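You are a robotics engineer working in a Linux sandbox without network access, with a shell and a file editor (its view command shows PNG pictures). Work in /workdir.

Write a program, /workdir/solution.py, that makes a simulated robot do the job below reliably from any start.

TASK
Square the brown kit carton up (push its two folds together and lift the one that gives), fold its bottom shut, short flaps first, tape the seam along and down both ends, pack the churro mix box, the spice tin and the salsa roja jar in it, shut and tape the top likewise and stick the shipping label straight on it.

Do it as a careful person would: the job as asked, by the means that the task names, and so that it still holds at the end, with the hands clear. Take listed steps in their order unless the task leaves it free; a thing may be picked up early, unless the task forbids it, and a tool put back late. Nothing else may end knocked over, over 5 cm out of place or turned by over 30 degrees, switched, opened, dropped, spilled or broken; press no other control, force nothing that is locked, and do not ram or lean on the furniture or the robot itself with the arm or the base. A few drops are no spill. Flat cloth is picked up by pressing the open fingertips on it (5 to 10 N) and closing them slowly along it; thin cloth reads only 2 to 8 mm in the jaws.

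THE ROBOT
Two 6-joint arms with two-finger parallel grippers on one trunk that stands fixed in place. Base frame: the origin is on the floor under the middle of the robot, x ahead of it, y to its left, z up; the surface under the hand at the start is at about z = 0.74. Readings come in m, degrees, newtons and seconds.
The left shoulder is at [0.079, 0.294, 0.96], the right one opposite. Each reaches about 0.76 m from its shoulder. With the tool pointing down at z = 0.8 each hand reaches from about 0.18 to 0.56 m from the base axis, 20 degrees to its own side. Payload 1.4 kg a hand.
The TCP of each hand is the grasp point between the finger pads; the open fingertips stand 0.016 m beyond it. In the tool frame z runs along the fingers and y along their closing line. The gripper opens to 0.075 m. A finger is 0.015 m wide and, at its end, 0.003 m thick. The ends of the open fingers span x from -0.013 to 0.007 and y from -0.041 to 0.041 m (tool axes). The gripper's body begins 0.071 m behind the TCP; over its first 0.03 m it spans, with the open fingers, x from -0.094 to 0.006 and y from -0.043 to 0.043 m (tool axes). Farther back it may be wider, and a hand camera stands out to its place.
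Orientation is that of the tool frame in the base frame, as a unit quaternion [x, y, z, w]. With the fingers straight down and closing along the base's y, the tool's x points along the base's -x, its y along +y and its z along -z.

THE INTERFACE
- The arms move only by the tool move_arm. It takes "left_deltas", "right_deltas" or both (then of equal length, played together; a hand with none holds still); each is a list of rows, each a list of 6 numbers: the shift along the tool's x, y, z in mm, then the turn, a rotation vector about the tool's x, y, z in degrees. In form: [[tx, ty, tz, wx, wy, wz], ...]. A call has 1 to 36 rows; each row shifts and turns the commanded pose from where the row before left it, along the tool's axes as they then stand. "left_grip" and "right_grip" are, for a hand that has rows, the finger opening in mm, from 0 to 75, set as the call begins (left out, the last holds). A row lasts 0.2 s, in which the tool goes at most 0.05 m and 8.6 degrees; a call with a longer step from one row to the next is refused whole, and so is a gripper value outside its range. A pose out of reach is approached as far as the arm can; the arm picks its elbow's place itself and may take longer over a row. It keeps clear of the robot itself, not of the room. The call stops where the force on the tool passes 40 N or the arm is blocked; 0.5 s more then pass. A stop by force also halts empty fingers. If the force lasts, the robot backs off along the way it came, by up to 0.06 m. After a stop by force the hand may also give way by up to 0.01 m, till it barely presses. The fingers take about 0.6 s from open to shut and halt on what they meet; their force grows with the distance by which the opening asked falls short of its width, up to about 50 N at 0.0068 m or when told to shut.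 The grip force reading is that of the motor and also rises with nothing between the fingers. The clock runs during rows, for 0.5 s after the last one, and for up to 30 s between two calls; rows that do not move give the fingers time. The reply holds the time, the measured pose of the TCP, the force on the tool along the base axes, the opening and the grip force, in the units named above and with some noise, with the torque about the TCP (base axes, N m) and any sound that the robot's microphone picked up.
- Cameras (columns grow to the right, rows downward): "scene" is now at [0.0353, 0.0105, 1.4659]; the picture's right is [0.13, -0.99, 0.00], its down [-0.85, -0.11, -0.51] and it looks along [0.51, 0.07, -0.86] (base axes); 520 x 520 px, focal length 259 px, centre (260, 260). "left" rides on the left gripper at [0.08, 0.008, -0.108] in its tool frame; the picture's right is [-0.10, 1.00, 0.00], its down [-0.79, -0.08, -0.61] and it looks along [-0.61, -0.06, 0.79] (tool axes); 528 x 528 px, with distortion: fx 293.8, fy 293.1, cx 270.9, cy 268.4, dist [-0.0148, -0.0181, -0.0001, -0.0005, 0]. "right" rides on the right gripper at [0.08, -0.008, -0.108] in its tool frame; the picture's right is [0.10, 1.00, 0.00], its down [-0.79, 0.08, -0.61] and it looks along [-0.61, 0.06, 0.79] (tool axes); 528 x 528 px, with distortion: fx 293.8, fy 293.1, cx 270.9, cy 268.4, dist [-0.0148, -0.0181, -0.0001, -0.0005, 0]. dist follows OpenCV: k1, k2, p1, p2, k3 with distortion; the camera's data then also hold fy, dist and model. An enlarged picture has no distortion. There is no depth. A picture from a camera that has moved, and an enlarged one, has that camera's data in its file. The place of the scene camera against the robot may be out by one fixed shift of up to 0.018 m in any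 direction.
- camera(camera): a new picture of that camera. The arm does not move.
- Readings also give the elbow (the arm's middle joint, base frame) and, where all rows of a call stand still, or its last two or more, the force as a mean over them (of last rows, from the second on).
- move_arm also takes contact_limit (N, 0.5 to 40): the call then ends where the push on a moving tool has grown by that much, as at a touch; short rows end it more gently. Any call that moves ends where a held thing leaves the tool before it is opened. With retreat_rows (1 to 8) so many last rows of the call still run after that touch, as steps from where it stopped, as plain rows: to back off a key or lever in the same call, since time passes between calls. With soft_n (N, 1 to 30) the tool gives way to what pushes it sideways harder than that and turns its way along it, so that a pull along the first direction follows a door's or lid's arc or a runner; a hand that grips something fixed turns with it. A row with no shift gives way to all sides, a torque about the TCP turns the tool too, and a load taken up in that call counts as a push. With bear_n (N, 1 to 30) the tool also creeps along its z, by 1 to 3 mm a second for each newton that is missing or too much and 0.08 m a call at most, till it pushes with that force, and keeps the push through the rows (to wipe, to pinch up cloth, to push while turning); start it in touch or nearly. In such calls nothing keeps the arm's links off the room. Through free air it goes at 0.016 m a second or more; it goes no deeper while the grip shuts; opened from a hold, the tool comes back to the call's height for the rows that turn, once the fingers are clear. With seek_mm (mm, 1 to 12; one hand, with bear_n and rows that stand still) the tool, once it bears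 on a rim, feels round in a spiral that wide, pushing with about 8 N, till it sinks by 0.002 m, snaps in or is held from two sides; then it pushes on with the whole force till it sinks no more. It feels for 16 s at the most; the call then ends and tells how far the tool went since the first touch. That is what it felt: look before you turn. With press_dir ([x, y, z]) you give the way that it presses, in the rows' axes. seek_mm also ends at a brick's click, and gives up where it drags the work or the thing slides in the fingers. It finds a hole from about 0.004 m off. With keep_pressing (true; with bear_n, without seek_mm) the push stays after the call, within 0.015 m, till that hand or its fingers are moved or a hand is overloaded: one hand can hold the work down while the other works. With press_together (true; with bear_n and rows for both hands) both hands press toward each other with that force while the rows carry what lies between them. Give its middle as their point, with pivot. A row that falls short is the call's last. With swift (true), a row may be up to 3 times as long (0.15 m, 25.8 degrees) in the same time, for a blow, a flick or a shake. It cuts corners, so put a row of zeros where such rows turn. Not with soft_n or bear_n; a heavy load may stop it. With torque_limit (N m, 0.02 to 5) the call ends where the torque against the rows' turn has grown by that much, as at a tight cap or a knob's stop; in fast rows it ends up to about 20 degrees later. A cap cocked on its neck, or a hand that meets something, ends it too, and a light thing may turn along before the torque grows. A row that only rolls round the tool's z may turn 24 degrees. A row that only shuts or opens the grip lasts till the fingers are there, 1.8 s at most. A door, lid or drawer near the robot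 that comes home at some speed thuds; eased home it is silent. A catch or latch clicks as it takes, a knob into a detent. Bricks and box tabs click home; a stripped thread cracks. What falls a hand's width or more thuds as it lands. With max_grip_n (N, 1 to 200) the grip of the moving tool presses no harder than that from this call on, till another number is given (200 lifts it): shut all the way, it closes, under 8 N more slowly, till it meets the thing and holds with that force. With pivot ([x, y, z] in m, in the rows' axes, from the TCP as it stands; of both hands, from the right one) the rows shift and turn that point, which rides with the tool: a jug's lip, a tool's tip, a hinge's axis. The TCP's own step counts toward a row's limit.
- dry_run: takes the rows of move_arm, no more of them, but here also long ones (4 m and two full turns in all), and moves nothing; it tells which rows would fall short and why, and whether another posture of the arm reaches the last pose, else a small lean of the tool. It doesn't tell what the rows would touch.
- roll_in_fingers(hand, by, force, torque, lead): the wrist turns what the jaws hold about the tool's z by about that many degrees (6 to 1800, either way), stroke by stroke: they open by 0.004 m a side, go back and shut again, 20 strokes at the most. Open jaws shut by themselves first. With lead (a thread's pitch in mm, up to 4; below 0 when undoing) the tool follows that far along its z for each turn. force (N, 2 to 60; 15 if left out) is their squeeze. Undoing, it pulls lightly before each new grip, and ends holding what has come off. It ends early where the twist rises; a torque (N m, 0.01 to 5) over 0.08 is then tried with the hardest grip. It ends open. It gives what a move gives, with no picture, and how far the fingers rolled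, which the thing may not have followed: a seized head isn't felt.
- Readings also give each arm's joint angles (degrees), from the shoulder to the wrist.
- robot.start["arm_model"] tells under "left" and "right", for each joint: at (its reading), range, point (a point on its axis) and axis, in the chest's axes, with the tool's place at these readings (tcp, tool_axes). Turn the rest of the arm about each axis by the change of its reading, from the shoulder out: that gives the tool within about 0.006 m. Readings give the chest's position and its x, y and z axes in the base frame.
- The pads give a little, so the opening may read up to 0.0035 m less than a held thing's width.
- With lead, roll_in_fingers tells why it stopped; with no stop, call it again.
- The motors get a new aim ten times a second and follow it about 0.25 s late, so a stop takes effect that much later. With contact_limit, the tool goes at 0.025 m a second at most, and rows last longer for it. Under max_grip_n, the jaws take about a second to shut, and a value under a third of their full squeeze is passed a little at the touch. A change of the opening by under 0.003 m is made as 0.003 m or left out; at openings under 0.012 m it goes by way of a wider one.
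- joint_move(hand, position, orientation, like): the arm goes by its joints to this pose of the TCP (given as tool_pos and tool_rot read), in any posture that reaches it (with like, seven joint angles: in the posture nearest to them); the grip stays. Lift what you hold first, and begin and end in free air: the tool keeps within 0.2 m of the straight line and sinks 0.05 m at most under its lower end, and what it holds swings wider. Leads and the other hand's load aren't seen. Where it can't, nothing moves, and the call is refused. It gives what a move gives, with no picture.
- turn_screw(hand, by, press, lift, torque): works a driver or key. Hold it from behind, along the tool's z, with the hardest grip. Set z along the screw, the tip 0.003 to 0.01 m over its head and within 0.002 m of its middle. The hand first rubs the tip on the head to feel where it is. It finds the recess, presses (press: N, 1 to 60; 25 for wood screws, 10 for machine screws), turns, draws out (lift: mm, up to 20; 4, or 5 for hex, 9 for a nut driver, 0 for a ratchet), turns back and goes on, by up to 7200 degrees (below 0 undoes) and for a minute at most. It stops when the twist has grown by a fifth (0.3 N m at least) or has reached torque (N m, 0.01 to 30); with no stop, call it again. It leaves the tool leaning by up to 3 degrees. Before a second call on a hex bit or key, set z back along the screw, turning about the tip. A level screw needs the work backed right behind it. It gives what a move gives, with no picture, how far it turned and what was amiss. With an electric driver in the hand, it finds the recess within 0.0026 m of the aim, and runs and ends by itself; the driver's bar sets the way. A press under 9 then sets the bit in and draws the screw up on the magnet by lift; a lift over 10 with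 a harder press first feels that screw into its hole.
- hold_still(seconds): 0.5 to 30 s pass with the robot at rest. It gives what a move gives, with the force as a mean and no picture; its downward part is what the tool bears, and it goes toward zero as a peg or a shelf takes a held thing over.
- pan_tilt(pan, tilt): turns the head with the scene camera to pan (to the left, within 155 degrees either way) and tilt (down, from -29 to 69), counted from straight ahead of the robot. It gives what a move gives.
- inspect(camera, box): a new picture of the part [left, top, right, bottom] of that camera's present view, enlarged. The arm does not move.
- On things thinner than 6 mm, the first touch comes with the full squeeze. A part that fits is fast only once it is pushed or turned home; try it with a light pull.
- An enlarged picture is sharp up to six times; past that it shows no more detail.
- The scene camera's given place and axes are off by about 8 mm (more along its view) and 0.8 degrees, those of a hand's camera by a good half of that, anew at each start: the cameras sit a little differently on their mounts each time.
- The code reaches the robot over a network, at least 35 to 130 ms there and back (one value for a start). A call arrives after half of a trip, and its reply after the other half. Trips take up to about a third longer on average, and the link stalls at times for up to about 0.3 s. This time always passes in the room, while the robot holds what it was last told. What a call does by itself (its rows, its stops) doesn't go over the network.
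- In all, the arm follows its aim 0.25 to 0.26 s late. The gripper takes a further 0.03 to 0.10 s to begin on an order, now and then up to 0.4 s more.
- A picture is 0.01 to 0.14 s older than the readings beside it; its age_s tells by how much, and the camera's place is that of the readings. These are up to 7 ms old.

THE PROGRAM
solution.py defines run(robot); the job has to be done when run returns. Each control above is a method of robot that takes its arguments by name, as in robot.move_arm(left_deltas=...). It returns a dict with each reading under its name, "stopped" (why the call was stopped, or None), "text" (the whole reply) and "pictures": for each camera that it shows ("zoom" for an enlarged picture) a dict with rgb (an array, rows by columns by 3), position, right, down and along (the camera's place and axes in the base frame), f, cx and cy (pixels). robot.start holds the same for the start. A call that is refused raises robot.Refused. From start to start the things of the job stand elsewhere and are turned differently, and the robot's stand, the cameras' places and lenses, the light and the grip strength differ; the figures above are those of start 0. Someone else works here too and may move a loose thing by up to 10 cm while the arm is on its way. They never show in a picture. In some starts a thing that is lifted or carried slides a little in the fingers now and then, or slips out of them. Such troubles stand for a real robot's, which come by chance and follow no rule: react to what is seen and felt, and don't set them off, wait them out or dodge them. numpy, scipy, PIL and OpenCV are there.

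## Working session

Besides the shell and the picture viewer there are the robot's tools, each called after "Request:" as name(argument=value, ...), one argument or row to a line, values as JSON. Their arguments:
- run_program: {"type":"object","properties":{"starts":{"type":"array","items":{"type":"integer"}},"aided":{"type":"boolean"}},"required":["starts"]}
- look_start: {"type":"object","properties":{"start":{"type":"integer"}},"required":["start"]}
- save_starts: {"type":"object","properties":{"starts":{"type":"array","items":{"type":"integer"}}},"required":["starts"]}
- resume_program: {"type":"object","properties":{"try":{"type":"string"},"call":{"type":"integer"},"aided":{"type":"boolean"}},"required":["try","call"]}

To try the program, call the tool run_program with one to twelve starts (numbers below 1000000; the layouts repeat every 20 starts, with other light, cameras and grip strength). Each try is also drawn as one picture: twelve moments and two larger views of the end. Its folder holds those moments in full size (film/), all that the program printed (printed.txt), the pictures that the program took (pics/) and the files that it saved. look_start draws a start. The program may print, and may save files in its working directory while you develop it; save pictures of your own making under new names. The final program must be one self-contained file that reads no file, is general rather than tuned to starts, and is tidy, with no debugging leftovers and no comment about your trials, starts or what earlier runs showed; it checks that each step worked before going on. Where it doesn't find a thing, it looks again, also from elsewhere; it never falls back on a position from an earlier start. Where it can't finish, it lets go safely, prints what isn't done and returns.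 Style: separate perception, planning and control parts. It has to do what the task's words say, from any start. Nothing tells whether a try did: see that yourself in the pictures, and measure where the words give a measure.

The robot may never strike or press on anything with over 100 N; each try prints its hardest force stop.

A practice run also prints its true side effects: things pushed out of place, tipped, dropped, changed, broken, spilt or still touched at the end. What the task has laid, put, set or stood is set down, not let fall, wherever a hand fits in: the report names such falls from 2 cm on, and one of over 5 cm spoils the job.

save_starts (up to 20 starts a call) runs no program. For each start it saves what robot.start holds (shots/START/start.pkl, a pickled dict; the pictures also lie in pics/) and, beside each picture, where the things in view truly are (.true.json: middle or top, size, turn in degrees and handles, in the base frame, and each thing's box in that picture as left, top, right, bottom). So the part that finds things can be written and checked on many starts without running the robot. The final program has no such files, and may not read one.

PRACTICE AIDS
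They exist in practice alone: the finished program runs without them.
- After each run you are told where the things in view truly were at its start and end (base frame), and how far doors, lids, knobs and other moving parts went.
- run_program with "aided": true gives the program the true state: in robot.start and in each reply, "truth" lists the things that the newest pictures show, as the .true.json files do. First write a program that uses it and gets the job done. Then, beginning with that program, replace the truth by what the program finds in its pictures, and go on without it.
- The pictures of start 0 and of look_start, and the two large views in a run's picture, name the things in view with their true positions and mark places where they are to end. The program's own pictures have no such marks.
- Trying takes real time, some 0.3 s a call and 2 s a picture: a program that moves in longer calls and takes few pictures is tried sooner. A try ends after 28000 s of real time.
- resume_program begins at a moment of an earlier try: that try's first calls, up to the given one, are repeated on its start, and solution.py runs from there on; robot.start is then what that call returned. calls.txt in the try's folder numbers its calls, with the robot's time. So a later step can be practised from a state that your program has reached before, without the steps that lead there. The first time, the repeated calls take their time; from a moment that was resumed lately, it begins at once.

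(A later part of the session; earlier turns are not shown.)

```bash
cd /workdir; cat src/80_job.py
```

```text
# ======================================================================================
# Control: the steps of the job
# ======================================================================================

def in_step(steps):
    """From a list of aims for both hands to a list for each hand."""
    return {hand: [step[hand] for step in steps] for hand in HANDS}


def leaning_into(T, push, slack):
    """A fingertip that pushes sideways stays behind its reading by the slack of the wrist."""
    return shifted(T, slack * push * [1, 1, 0])


def effort(goals, start, turning=1 / 300):
    """A cost for carrying a thing from its start to each goal."""
    turns = wrap(np.degrees(np.arctan2(goals[:, 1, 0], goals[:, 0, 0])) - azimuth(start[:3, 0]))
    return 2 * np.linalg.norm(goals[:, :3, 3] - start[:3, 3], axis=1) + turning * np.abs(turns)


class Job(Bench):
    def __init__(self, robot):
        super().__init__(robot)
        self.places = None
        self.creased = False  # whether the upper short flaps stay level
        self.taped = 0  # how many parts of the tape's way are done
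        self.labelled = False

    def fixtures(self):
        return self.room.without("carton", GUN, *GOODS)

    def weight(self):
        return CARTON_WEIGHT + sum(WEIGHTS[name] for name in self.packed)

    # ---- making room ----

    def parking(self, name, swept):
        """Places for one of the goods outside the swept part; best are those that will do until it is packed."""
        start, packing = self.poses[name], Carton(self.places.packing, ON_BOTTOM)
        goals = free_places(name, start[:2, 3], self.table, self.room.without(name, "table"), swept)
        costs = effort(goals, start) - 4 * goals[:, 1, 3] + 2 * (self.places.late.room(name, goals) < .012)
        best = np.argsort(costs)[:400]
        goals, costs = goals[best], costs[best]
        if len(goals):
            solids = self.room.without(name, "carton") + sheets(packing.faces())
            picks = packing_picks(name, goals, *plan_packing_grasps(packing, name, []), solids).max((1, 2))
            costs = costs - np.clip(picks, -.5, 1.2)
        return goals, costs

    def clear(self, swept):
        """Moves the goods out of the swept part of the table, in whichever order works, and the gun if need be."""
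        failure = None
        for name in 2 * sorted(set(GOODS) - set(self.packed), key=lambda name: -self.poses[name][1, 3]):
            if swept.room(name, self.poses[name]) < .004:
                try:
                    plan_transfer(name, self.poses[name], *self.parking(name, swept), self.room.without(name))
                except Failure as error:
                    failure = error
                    continue
                self.carry(name, lambda: self.parking(name, swept))
        if any(swept.room(name, self.poses[name]) < -.012 for name in set(GOODS) - set(self.packed)):
            raise failure or Failure("the goods are in the way")
        if swept.hits(GUN, self.poses[GUN]):
            self.move_gun(swept)

    def handiness(self, poses):
        """The merit of taking the gun with the grasp for taping, at each of these poses."""
        solids = self.room.without(GUN, "carton") + sheets(Carton(self.places.taping, ON_FLAPS).faces())
        return handling(RIGHT, poses, TAPING_GRASP[None], solids)[:, 0]

    def move_gun(self, swept):
        """Lays the gun clear of the swept part, and handy for taping if it can."""
        def choose():
            goals = free_places(GUN, self.poses[GUN][:2, 3], self.table, self.room.without(GUN, "table"), swept, .35)
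            handy, room = self.handiness(goals), self.places.late.room(GUN, goals)
            return goals, effort(goals, self.poses[GUN]) + 1.5 * (handy < .4) - np.clip(handy, -2, .8) / 2 - 15 * np.minimum(room, .02)

        self.carry(GUN, choose, [RIGHT])

    def stage_gun(self):
        for _ in range(2):
            if self.handiness(self.poses[GUN][None])[0] < .15:
                self.move_gun(Swept(cartons=[self.carton, Carton(self.places.taping, ON_FLAPS)]))

    def return_gun(self):
        """Lays the gun where it was taken from, by way of another place if no one grasp suits both."""
        def choose():
            shifts = np.array(list(itertools.product((-.012, 0, .012), (-.012, 0, .012), (-6, 0, 6))))
            goals = [resting(GUN, *(place_of(home) + shift)) for shift in shifts]
            stops = free_places(GUN, home[:2, 3], self.table, self.room.without(GUN, "table"), Swept(), .15)
            return np.array([*goals, *stops]), np.r_[np.abs(shifts) @ [15, 15, .03], 4 + 5 * effort(stops, home)]

        home = self.homes.get(GUN)
        for _ in range(4):
            if home is None or all(gap(self.poses[GUN] @ pose(point), home @ pose(point))[0] < .03 for point in (0 * X, ROLL)):
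                return
            self.carry(GUN, choose, [RIGHT])
        raise Failure("the tape gun is not back in its place")

    # ---- squaring ----

    def slide_flat(self, goal):
        """Draws the flat carton to the goal under the fingertips."""
        rig = self.rig
        strokes, width = planned(*plan_sliding(self.carton, goal, self.table, self.room.without("carton")), "reach the flat carton")
        self.rest(*set(HANDS) - set(strokes))
        rig.travel({hand: shifted(poses[0], .03 * Z) for hand, poses in strokes.items()}, dict.fromkeys(strokes, width))
        self.expect_carton()
        for hand, poses in strokes.items():
            force = 5 * (.4 * unit(poses[-1][:3, 3] - poses[0][:3, 3]) - Z)
            strokes[hand] = [poses[0], Aim(poses[0], -5 * Z), *(Aim(T, force) for T in poses[1:]), poses[-1], shifted(poses[-1], .03 * Z)]
        rig.stroke(strokes, speed=.08)
        self.note_carton(goal)
        self.rest(*strokes)
        self.see_carton()

    def square_up(self):
        """Makes room, brings the flat carton within reach of both hands and squares it."""
        if self.carton.corner > 76:
            return
        if self.places is None or self.carton.corner < 12 and self.carton.off(self.places.flat) > .03 < self.carton.off(self.places.squaring):
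            self.places = Places(self.carton.but(corner=FLAT), self.table, self.fixtures(), self.room.solids[GUN])
        places = self.places
        self.clear(places.early)
        for slides in range(4):
            (styles, score), = plan_squaring([self.carton.place], self.table, self.room.without("carton"))
            near = self.carton.off(places.squaring) < .025 + .01 * slides and abs(self.carton.place[2] - places.squaring[2]) < 4 + 2 * slides
            if score > places.squaring_score - .4 * (1 + slides) and near or self.carton.corner > 12 and score > 0:
                return self.square(styles)
            self.slide_flat(Carton(places.squaring, corner=FLAT))
        raise Failure("the flat carton does not come to its place")

    def break_open(self, styles):
        """Feels for the table beside both folds, pushes the carton against the left fingertip and lifts the right fold."""
        rig, carton = self.rig, self.carton
        floors = dict.fromkeys(HANDS, 0.)

        def on_floor(*steps):
            return in_step([{hand: Aim(shifted(aim.T, floors[hand] * Z), aim.force, aim.at) for hand, aim in step.items()} for step in steps])

        rig.travel({hand: aim.T for hand, aim in skidding(carton, styles, .014, .04).items()}, {LEFT: 0, RIGHT: SKID})
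        self.expect_carton()
        for _ in range(2):
            rig.stroke(on_floor(skidding(carton, styles, .014, 0, 0, 2.5)), speed=.08)
            floors = {hand: np.clip(floors[hand] - rig.lag(hand)[2], -.012, .012) for hand in HANDS}
        along = carton.ground[:3, 0]
        carton = carton.but(place=carton.place - (.014 + rig.lag(LEFT) @ along) * along)
        self.note_carton(carton)
        steps = [skidding(carton, styles, 0, 0, push, 2.5) for push in (0, 5, 8, 13)]
        for step, up, push in zip(steps[2:], (.04, .05), (8, 13)):
            step[RIGHT] = fold_aim(carton, RIGHT, styles[RIGHT], .257, up, (-push, 0))
        rig.stroke(on_floor(*steps), speed=.04)

    def square(self, styles):
        """Raises the right fold and bends the corners past square until they stay so."""
        rig = self.rig
        if self.carton.corner < 12:
            self.break_open(styles)
            carton = self.carton
        else:
            carton = self.carton
            rig.travel({hand: aim.T for hand, aim in raising(carton, styles, carton.corner, 0, .02).items()}, {LEFT: 0, RIGHT: SKID})
            rig.stroke(in_step([raising(carton, styles, carton.corner, 0)]), speed=.06)
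        rig.stroke(in_step([raising(carton, styles, max(corner, carton.corner), push) for corner, push in ((35, 13), (50, 9))]), speed=.06)
        if np.linalg.norm(np.subtract(*(apply(rig.tool(hand), FOLD_TIPS[hand]) for hand in HANDS))) > .35:
            raise Failure("the carton did not open")
        rig.stroke(in_step([raising(carton, styles, *step) for step in ((70, 5), (90, 3), (112, 3), (133, 3.5))]), speed=.08)
        rig.pause(5)
        steps = [raising(carton, styles, corner, 0, .018) for corner in (115, 95, 70)]
        self.note_carton(Carton(carton.place))
        rig.stroke(in_step(steps + [{hand: backed(aim.T, .04) for hand, aim in steps[-1].items()}]), speed=.15)
        self.see_carton(*self.other_states())
        if self.carton.corner <= 76:
            raise Failure("the carton does not stay square")

    # ---- turning ----

    def turn(self, goal, angle):
        """Takes the carton by its ends, rolls it about its length and sets it down at the goal."""
        rig, start = self.rig, self.carton
        poses, lengthwise, width = planned(*plan_turning(start, goal, angle, self.room.without("carton")), "turn the carton")
        squeeze = SQUEEZE + len(self.packed)

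        def aims(k, off=0., push=0., lift=0.):
            return {hand: Aim(shifted(poses[hand][k], -SIDE[hand] * off * lengthwise[k]), SIDE[hand] * push * lengthwise[k] + lift * Z)
                    for hand in HANDS}

        rig.travel({hand: aim.T for hand, aim in aims(0, .025).items()}, {LEFT: width, RIGHT: 0})
        self.expect_carton()
        rig.stroke(in_step([aims(0), aims(0, 0, squeeze)]), speed=.06)
        if abs((rig.lag(LEFT) - rig.lag(RIGHT)) @ lengthwise[0]) > .022:
            raise Failure("the hands did not meet the carton's ends")
        rig.stroke(in_step([aims(k, 0, squeeze, self.weight() / 2) for k in range(1, len(lengthwise) - 1)] + [aims(-1, 0, squeeze)]), speed=.1)
        self.note_carton(goal)
        rig.stroke(in_step([aims(-1), aims(-1, .03)]), speed=.08)
        if not self.see_carton(*[start.but(place=goal.place)] * bool(angle)) or self.carton.stance != goal.stance:
            raise Failure("the carton did not turn")

    def grip_flap(self, hand, T):
        self.rig.stroke({hand: [T]})
        self.rig.grip({hand: 0}, max_grip_n=200)
        if not .0012 < self.rig.widths[hand] < .008:
            raise Failure("the jaws missed a flap")

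    def lead(self, goal, plan, force):
        """Takes the carton by a flap and leads it to the goal, with a force for its weight or friction."""
        rig, start = self.rig, self.carton
        hand, (*poses, entry, exit) = planned(*plan, "take the carton by a flap")
        self.rest(OTHER[hand])
        rig.travel({hand: entry}, {hand: LEADING_GAP})
        self.expect_carton()
        self.grip_flap(hand, poses[0])
        rig.stroke({hand: [*(Aim(T, force) for T in poses[1:-1]), poses[-1]]}, speed=.1)
        self.note_carton(goal)
        rig.grip({hand: LEADING_GAP})
        rig.stroke({hand: [exit]}, speed=.2)
        if not self.see_carton(*[start.but(place=goal.place)] * (start.stance != goal.stance)) or self.carton.stance != goal.stance:
            raise Failure("the carton did not follow the hand")

    def shift(self, place, within=.02):
        """Slides the carton to a place, by a flap or else between both hands."""
        for tries in range(3):
            if self.carton.off(place) > within + .008 * tries:
                goal = self.carton.but(place=place)
                plan = plan_leading(self.carton, goal, self.room.without("carton"))
                if plan[1] > -9 or self.carton.loose and self.carton.short.min() < 80:
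                    self.lead(goal, plan, self.weight() / 2 * unit(goal.T[:3, 3] - self.carton.T[:3, 3]))
                else:
                    self.turn(goal, 0)

    def roll_up(self, handy):
        """Stands the lying carton on its far end, after sliding it to the handy place or near it if need be."""
        solids = self.room.without("carton")

        def score(place):
            goal = self.carton.but(place=place)
            leading = plan_leading(self.carton, goal, solids)[1] + .5 if goal.loose else 1
            return min(self.places.upright(goal, solids)[1], leading, 100 * clearance(surface_points(goal.faces()), .005, solids[1:]))

        if self.places.upright(self.carton, solids)[1] < -.3:
            self.shift(max(handy + np.array([(0, 0, 0), (.02, -.04, -5), (.04, -.08, -5), (.04, 0, 0)]), key=score), .012)
        goal = self.places.upright(self.carton, solids)[0]
        self.lead(goal, plan_standing(self.carton, goal, solids), self.weight() * Z)

    def stand_up(self):
        """Stands the squared carton bottom up."""
        if self.carton.stance == LYING:
            self.square_up()
            self.roll_up(self.places.squaring + DRIFT)

    def turn_over(self):
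        """Stands the carton on its taped bottom, in two quarter turns."""
        lying = Carton(self.places.turning, short=90, long=90)
        if self.carton.stance == ON_FLAPS:
            self.clear(self.places.turning_over_sweep(self.fixtures(), self.room.solids[GUN]))
            if plan_turning(self.carton, lying, -90, self.room.without("carton"))[1] < .1:
                self.shift(lying.place, .012)
            self.turn(lying, -90)
        if self.carton.stance == LYING:
            self.roll_up(lying.place)

    # ---- folding and taping ----

    def fold(self, hand, poses, pushes, backing):
        """Folds a long flap step by step as it gives. The other hand may back the carton, and then feels how far it sways."""
        rig, other, across = self.rig, OTHER[hand], self.carton.lid[:3, 1]
        flap = np.equal(LONG, "back" if hand == LEFT else "front")
        bent = self.carton.long[flap][0]
        k, least = 1 + sum(angle < bent - 5 for angle, _ in PLOUGHING[1:]), 6 if bent < 5 else 2.5
        rig.stroke({hand: poses[:k], **({other: [backing]} if backing else {})})
        inward, last = unit(pushes[0] * [1, 1, 0]), len(poses) - 1
        origin, sway, farther, force = rig.lag(other), np.zeros(3), 0., (least + .5) * pushes[k]
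        for _ in range(len(poses) + 9):
            paths = {hand: [Aim(shifted(leaning_into(poses[k], pushes[k], .007), sway + farther * inward), force)]}
            if backing:
                paths[other] = [Aim(backing.T, backing.force - np.clip(force @ across, -BACKING, BACKING) * across)]
< truncated lines 279-322 >
...d][k], pushes[hand][k], .018), force * pushes[hand][k])]
                        for hand, force in zip(HANDS, forces)}, speed=.1)
            forces = np.clip(forces + [rig.force_for(hand, rig.lag(hand)) @ pushes[hand][k] for hand in HANDS], 3, 8)
            forces = np.clip(forces, forces.mean() - .6, forces.mean() + .6)
        bent = all(rig.lag(hand) @ pushes[hand][6] < .014 for hand in HANDS)
        rig.pause(8)
        rig.stroke({hand: [*poses[hand][[5, 4, 3, 2, 1]], raised(hand, poses[hand][1], .04)] for hand in HANDS}, speed=.15)
        if not bent:
            raise Failure("the short flaps do not give")
        self.note_carton(self.carton.but(short=90))
        self.see_carton()

    def fold_short_flaps(self):
        def score(place):
            carton, solids = self.carton.but(place=place), self.room.without("carton")
            return min([plan_overbending(carton, solids)[1]] + [plan_creasing(carton, wall, solids)[1] for wall in uncreased])

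        while not self.creased:
            uncreased = [wall for wall, angle in zip(SHORT, self.carton.short) if angle < 15]
            if self.carton.short.min() > 80 and score(self.carton.place) <= -9:
                return
            if score(self.carton.place) < -.3:
                self.shift(max(self.places.folding, key=score))
            if uncreased:
                self.crease(uncreased[0])
            else:
                self.overbend_short_flaps()
                self.creased = True

    def shut_long_flaps(self):
        """Folds the far long flap and pins it, then folds the near one; the left hand stays on both."""
        rig, across = self.rig, self.carton.lid[:3, 1]
        grip, poses, pushes, spreading = planned(*plan_long_flaps(self.carton, self.room.without("carton")), "shut the long flaps")
        *far, above = poses[RIGHT]
        if self.carton.long[1] > 15:
            grip = shifted(grip, .045 * Z)
        rig.travel({LEFT: shifted(grip, .055 * Z), RIGHT: above}, {LEFT: GRIPPING_GAP, RIGHT: 0})
        self.expect_carton()
        rig.stroke({LEFT: [grip]})
        origin = rig.lag(LEFT)
        rig.grip({LEFT: .001}, max_grip_n=200)
        gripped = rig.widths[LEFT] > .0015
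        self.fold(RIGHT, far, pushes[RIGHT], Aim(grip, -4 * Z) if gripped else None)
        pin = Aim(rig.aims[RIGHT].T, -PINNING * Z)
        rig.stroke({LEFT: [grip], RIGHT: [pin]})
        drift = gripped * (origin - rig.lag(LEFT)) @ across * across
        self.note_carton(self.carton.but(place=self.carton.place + drift))
        if not gripped:
            place = self.carton.place
            self.see_carton()
            drift = (self.carton.place - place) * [1, 1, 0]
            rig.travel({LEFT: shifted(grip, drift)})
        *near, above = [shifted(T, drift) for T in poses[LEFT]]
        rig.grip({LEFT: .03})
        rig.stroke({LEFT: [shifted(grip, .055 * Z + drift)]}, speed=.15)
        rig.stroke({LEFT: [raised(LEFT, above, .03), above]}, speed=.2, turning=40, openings={LEFT: 0})
        drift = drift + self.fold(LEFT, near, pushes[LEFT], pin)
        spreading = [Aim(shifted(T, drift), -force * Z) for T, force in zip(spreading, SPREADING)]
        rig.stroke({LEFT: spreading[:2], RIGHT: [pin]})
        rig.stroke({LEFT: spreading[2:]}, openings={LEFT: HOLDING_GAP})
        rig.lift_off(RIGHT)
        if abs(rig.lag(LEFT)[2]) > .012 or abs(rig.lag(LEFT) @ across) > .022:
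            raise Failure("the long flaps do not lie flat")
        self.note_carton(self.carton.but(short=90, long=90))

    def take_gun(self):
        for _ in range(3):
            self.stage_gun()
            try:
                if self.take(RIGHT, GUN, TAPING_GRASP):
                    return
            except Stopped:
                if self.rig.loads[RIGHT]:
                    raise
                self.rig.stroke({RIGHT: [backed(self.rig.tool(RIGHT), APPROACH)]}, openings={RIGHT: OPEN}, max_grip_n=200)
                self.find(GUN)
        raise Failure("the tape gun could not be picked up")

    def measure_for_taping(self):
        """Measures the carton with the camera of the hand that is to guide the gun."""
        seen = self.see_carton()
        carton, fit = self.sight_carton(self.carton, hand=RIGHT)
        if fit > SURE:
            self.note_carton(carton)
        elif not seen:
            raise Failure("the carton is not to be seen")

    def lay(self, roller, part, places):
        """Rolls one of the four parts of the tape on; a part that was done before makes no sound."""
        if not self.rig.aims[RIGHT].force.any():
            roller.land(*places[0])
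        roller.roll(places, part < self.taped)
        self.taped = max(self.taped, part + 1)
        self.note_carton(roller.carton)

    def tape(self):
        """Runs one strip up the right wall, along the seam and down the left wall, and cuts it."""
        rig, roller = self.rig, Roller(self.rig, self.carton)
        wall, first_half, second_half = TAPE_WAY
        if self.taped < 2:
            roller.come(*first_half[0])
            roller.feel(*first_half[0])
            roller.glide((*first_half[0], .014), (-END - BEND / 2, 106, .025), (-END - BEND, 110, .028), (*wall[0], .025), (*wall[0], .01))
            self.lay(roller, 0, wall)
            roller.glide(wall[-1], (-END - BEND, 110, .01), (-END - BEND / 2, 106, .014), (*first_half[0], .012))
            self.lay(roller, 1, first_half)
            self.lift_left()
        else:
            roller.come(*second_half[0])
        self.lay(roller, 2, second_half)
        last, hold = planned(*plan_taping(self.carton, self.room.without("carton")), "hold the carton against the roller")
        roller.glide(second_half[-1], (END, last, .012), (END + BEND / 2, last, .02), (END + BEND, last, .022))
        rig.travel({LEFT: shifted(hold.T, .03 * Z)}, {LEFT: 0})
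        rig.stroke({LEFT: [hold.T, Aim(hold.T, hold.force * Z), hold]})
        roller.glide((END + BEND, last, .03), (BRINK, last, .025), (BRINK, last, .006))
        self.lay(roller, 3, [(BRINK, last), (TAIL, last)])
        roller.glide((TAIL, last), (TAIL + .01, last, .008))
        self.lift_left()
        roller.glide(*CUTTING)

    def lift_left(self):
        self.rig.lift_off(LEFT)
        self.rest(LEFT)

    def seal(self):
        """Folds the upper end shut, short flaps first, and tapes it."""
        if self.taped < 4:
            self.stage_gun()
            self.fold_short_flaps()
            if self.carton.off(self.places.taping) > .035 or tapability(self.carton, self.room.without("carton")) < 0:
                self.shift(self.places.taping, .012)
            if self.taped < 2:
                self.shut_long_flaps()
            self.measure_for_taping()
            self.take_gun()
            self.tape()
            self.put(RIGHT, self.poses[GUN])
        self.see_carton(self.carton.but(long=SPRUNG))
        self.taped = 0
        if self.carton.long.min() < 80:
            raise Failure("the tape does not hold the flaps")
        self.creased = False

    # ---- packing and labelling ----

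    def pick_for_packing(self, name, beside):
        """Picks one of the goods up with a grasp that leaves room in the carton, after laying it handier if need be."""
        grips, rooms = plan_packing_grasps(self.carton, name, beside)

        def handier():
            goals = free_places(name, self.poses[name][:2, 3], self.table, self.room.without(name, "table"), Swept(cartons=[self.carton]))
            goals = goals[np.argsort(effort(goals, self.poses[name]) - 4 * goals[:, 1, 3])[:600]]
            picks = packing_picks(name, goals, grips, rooms, self.room.without(name)).max((1, 2))
            return goals[picks > -9], effort(goals[picks > -9], self.poses[name]) - picks[picks > -9]

        for _ in range(4):
            scores = packing_picks(name, self.poses[name][None], grips, rooms, self.room.without(name))[0]
            side, k = np.unravel_index(scores.argmax(), scores.shape)
            if scores.max() <= -9:
                self.carry(name, handier)
            elif self.take(LEFT, name, symmetries(name)[side] @ grips[k]):
                self.rig.loads[LEFT].T = self.rig.loads[LEFT].T @ symmetries(name)[side]
                return grips[k]
        raise Failure(f"the {name} could not be picked up")

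    def pack(self, name):
        """Sets one of the goods down on the carton's floor."""
        rig = self.rig
        if name in self.packed:
            return
        if self.carton.off(self.places.packing) > .05 or roominess(self.carton) < roominess(self.carton.but(place=self.places.packing)) - .002:
            self.shift(self.places.packing, .012)
        self.rest(RIGHT)
        beside = [s for other, T in self.packed.items() for s in thing_solids(other, self.carton.ground @ T)]
        grip = self.pick_for_packing(name, beside)
        self.see_carton()
        way = plan_packing_way(self.carton, name, grip, beside)
        rig.travel({LEFT: way[-1]})
        self.expect_carton()
        for level, legs in ((5, way[5:4:-1]), (2, way[4:1:-1]), (0, way[1::-1])):
            rig.stroke({LEFT: legs}, speed=.09)
            if level == 2:
                rig.settle(LEFT)
            if rig.lag(LEFT)[2] < -.018:
                rig.stroke({LEFT: way[level + 1:]})
                raise Failure(f"the {name} does not go down into the carton")
        if not rig.holds(LEFT):
            raise Failure(f"the {name} has slipped out of the fingers")
        self.packed[name] = resting_in(name, inv(self.carton.ground) @ rig.tool(LEFT) @ rig.loads[LEFT].T)
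        rig.loads[LEFT] = None
        rig.grip({LEFT: gripped_width(name) + .012}, max_grip_n=200)
        rig.stroke({LEFT: way[1:]}, speed=.15)

    def label_on_feeder(self):
        return self.confirm(LABEL, [self.rig.view("scene", apply(self.poses[LABEL], CORNERS * .11))], self.poses[LABEL])

    def label_on_carton(self):
        """The label's place on the carton's top, if it is there."""
        lid = self.carton.lid @ pose(BOARD * Z)
        for hand in (None, RIGHT):
            view = self.look_from(hand, lid[:3, 3]) if hand else self.rig.view("scene", apply(lid, CORNERS * [.16, .12, .02]))
            place, fit = fit_thing([view], LABEL, self.carton.place - [0, 0, 90], (.05, .05, 15), lid[2, 3] - SHAPES[LABEL][1])
            if fit > LIKELY:
                return place_of(inv(self.carton.ground) @ planar(*place, TABLE))

    def lay_label(self):
        """Takes the label by its overhang, lays it along the seam and presses it on."""
        rig = self.rig

        def plan(carton):
            return plan_label(self.poses[LABEL], carton, self.room.without(LABEL, "carton"))

        if plan(self.carton)[1] < .35:
            self.shift(max(self.places.labelling, key=lambda place: plan(self.carton.but(place=place))[1]))
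        self.rest(*HANDS)
        if not self.label_on_feeder():
            self.find(LABEL)
        pinch, held, spot, laying, taps = planned(*plan(self.carton), "stick the label on")
        pinch = self.poses[LABEL] @ pinch
        rig.travel({LEFT: backed(pinch, .045)}, {LEFT: PINCH_GAP})
        rig.settle(LEFT)
        rig.stroke({LEFT: [pinch]}, speed=.08)
        rig.grip({LEFT: 0}, wait=.6)
        del self.room.solids[LABEL]
        rig.stroke({LEFT: [shifted(pinch, .015 * Z), shifted(pinch, .07 * Z)]}, speed=.06)
        rig.loads[LEFT] = Load(LABEL, held)
        rig.travel({LEFT: laying[0]})
        if self.label_on_feeder():
            rig.loads[LEFT] = None
            raise Failure("the fingers missed the label")
        self.expect_carton()
        rig.stroke({LEFT: laying[1:]}, speed=.05)
        rig.loads[LEFT], self.labelled = None, True
        rig.travel({RIGHT: shifted(taps[0], .03 * Z)}, {RIGHT: .04})
        rig.stroke({RIGHT: [taps[0], Aim(taps[0], -TAPPING * Z)]}, speed=.08)
        rig.grip({LEFT: .008})
        away = shifted(laying[-1], -.03 * spot[:3, 1])
        rig.stroke({LEFT: [away, raised(LEFT, away, .04)]}, speed=.05)
        self.rest(LEFT)
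        for width in (.056, .016):
            rig.stroke({RIGHT: [rig.aims[RIGHT].T, shifted(rig.aims[RIGHT].T, .012 * Z)]})
            rig.grip({RIGHT: width})
            rig.stroke({RIGHT: [aim for T in taps for aim in (shifted(T, .01 * Z), T, Aim(T, -TAPPING * Z), Aim(T, -TAPPING * Z), T, shifted(T, .01 * Z))]})
            taps = taps[::-1]
        rig.stroke({RIGHT: [raised(RIGHT, taps[0], .05)]})

    def stick_label(self):
        if not self.labelled:
            self.lay_label()
        self.rest(*HANDS)
        self.see_carton()
        place = self.label_on_carton()
        if place is None:
            raise Failure("the label is not to be seen on the carton")
        if abs(wrap(place[2] + 90, 180)) > 10:
            print("The label has come to lie askew.")

    # ---- the whole job ----

    def other_states(self):
        """What else the carton may look like after a step that went amiss."""
        carton = self.carton
        if carton.stance == LYING and carton.loose:
            return [carton.but(corner=corner) for corner in (FLAT, 25, 45, 65, 90)] + [Carton(carton.place, ON_FLAPS)]
        if carton.stance == LYING:
            return [Carton(carton.place, ON_BOTTOM), Carton(carton.place, ON_FLAPS, short=90, long=90)]
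        states = [carton.but(long=SPRUNG if carton.long.min() > 80 else 90)] * bool(self.taped)
        if carton.loose:
            return states + [Carton(carton.place, corner=corner) for corner in (60, 90) if carton.short.max() < 20]
        return states + [Carton(carton.place, short=90, long=90)] * (not self.packed)

    def recover(self):
        if self.creased and self.taped < 2:
            self.note_carton(self.carton.but(long=np.minimum(self.carton.long, SPRUNG)))
        self.let_go()
        if self.places:
            self.see_carton(*self.other_states())
            if self.carton.long.min() < 80:
                self.taped = min(self.taped, 1)
        for name in sorted(self.lost):
            self.find(name)

    def attempt(self, step, *arguments):
        """Does a step, with a fresh look and a new beginning where it fails."""
        for left in (3, 2, 1, 0):
            try:
                if left < 3:
                    self.recover()
                return step(*arguments)
            except Failure:
                if not left:
                    raise

    def steps(self):
        return [("finding the things", self.survey), ("squaring the carton", self.square_up),
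                ("standing it bottom up", self.stand_up), ("shutting and taping its bottom", self.seal),
                ("turning it over", self.turn_over), *((f"packing the {name}", self.pack, name) for name in GOODS),
                ("shutting and taping its top", self.seal), ("sticking the label on", self.stick_label),
                ("putting the tape gun back", self.return_gun)]
```

```bash
cd /workdir; sed -n 264,326p src/80_job.py
```

```text
    # ---- folding and taping ----

    def fold(self, hand, poses, pushes, backing):
        """Folds a long flap step by step as it gives. The other hand may back the carton, and then feels how far it sways."""
        rig, other, across = self.rig, OTHER[hand], self.carton.lid[:3, 1]
        flap = np.equal(LONG, "back" if hand == LEFT else "front")
        bent = self.carton.long[flap][0]
        k, least = 1 + sum(angle < bent - 5 for angle, _ in PLOUGHING[1:]), 6 if bent < 5 else 2.5
        rig.stroke({hand: poses[:k], **({other: [backing]} if backing else {})})
        inward, last = unit(pushes[0] * [1, 1, 0]), len(poses) - 1
        origin, sway, farther, force = rig.lag(other), np.zeros(3), 0., (least + .5) * pushes[k]
        for _ in range(len(poses) + 9):
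            paths = {hand: [Aim(shifted(leaning_into(poses[k], pushes[k], .007), sway + farther * inward), force)]}
            if backing:
                paths[other] = [Aim(backing.T, backing.force - np.clip(force @ across, -BACKING, BACKING) * across)]
            self.note_carton(self.carton.but(long=np.maximum(self.carton.long, flap * SPRUNG * PLOUGHING[k][0] / 90)))
            rig.stroke(paths, speed=.1)
            swayed = bool(backing) * (origin - rig.lag(other)) @ across * across
            lag, sway = rig.lag(hand) + swayed - sway, swayed
            if k == last and lag @ (inward - Z) < .019:
                return sway + farther * inward
            force = force + rig.force_for(hand, lag)
            pushing, aside = np.clip(force @ pushes[k], least, 14), force - force @ pushes[k] * pushes[k]
            if k == last:  # the tip has slid down the flap toward its crease
                k, farther, pushing, aside = last - 2, farther + .01, least, 0 * Z
            else:
                k += int(lag @ pushes[k] < .009 and abs(lag @ np.cross(pushes[k], self.carton.lid[:3, 0])) < .012)
            force = pushing * pushes[k] + aside / max(1, np.linalg.norm(aside) / (2 if k == last else 4))
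        self.creased = self.carton.long[0] > 25
        raise Failure("a long flap does not give")

    def crease(self, wall):
        """Bends a short flap in between the jaws; the hand bears down through the carton's middle."""
        rig, carton = self.rig, self.carton
        hand, (*poses, entry, exit) = planned(*plan_creasing(carton, wall, self.room.without("carton")), "crease a short flap")
        self.rest(OTHER[hand])
        rig.travel({hand: entry}, {hand: LEADING_GAP})
        self.expect_carton()
        self.grip_flap(hand, poses[0])
        bending = [*poses[1:-1], between(*poses[-3:-1], 1.25)]
        self.note_carton(carton.but(short=np.where(np.equal(SHORT, wall), CREASED, carton.short)))
        rig.stroke({hand: [Aim(T, -3.5 * Z, apply(inv(T), carton.lid[:3, 3])) for T in bending]}, speed=.1, wait=2)
        rig.stroke({hand: poses[-1:]})
        rig.grip({hand: LEADING_GAP})
        rig.stroke({hand: [exit]}, speed=.2)
        if not self.see_carton() or abs(self.carton.corner - 90) > 14:
            raise Failure("the carton went askew under a short flap")

    def overbend_short_flaps(self):
        """Bends both short flaps far past level, since they spring back by two fifths."""
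        rig = self.rig
        poses, pushes = planned(*plan_overbending(self.carton, self.room.without("carton")), "fold the short flaps")
        rig.travel({hand: poses[hand][0] for hand in HANDS}, dict.fromkeys(HANDS, 0))
        self.expect_carton()
        rig.stroke({hand: [poses[hand][1], Aim(poses[hand][2], 1.5 * pushes[hand][2])] for hand in HANDS}, speed=.1)
        self.note_carton(self.carton.but(short=60))
        forces = np.full(2, 4.5)
        for k in (3, 4, 5, 6, 6):
            rig.stroke({hand: [Aim(leaning_into(poses[hand][k], pushes[hand][k], .018), force * pushes[hand][k])]
                        for hand, force in zip(HANDS, forces)}, speed=.1)
            forces = np.clip(forces + [rig.force_for(hand, rig.lag(hand)) @ pushes[hand][k] for hand in HANDS], 3, 8)
            forces = np.clip(forces, forces.mean() - .6, forces.mean() + .6)
        bent = all(rig.lag(hand) @ pushes[hand][6] < .014 for hand in HANDS)
```

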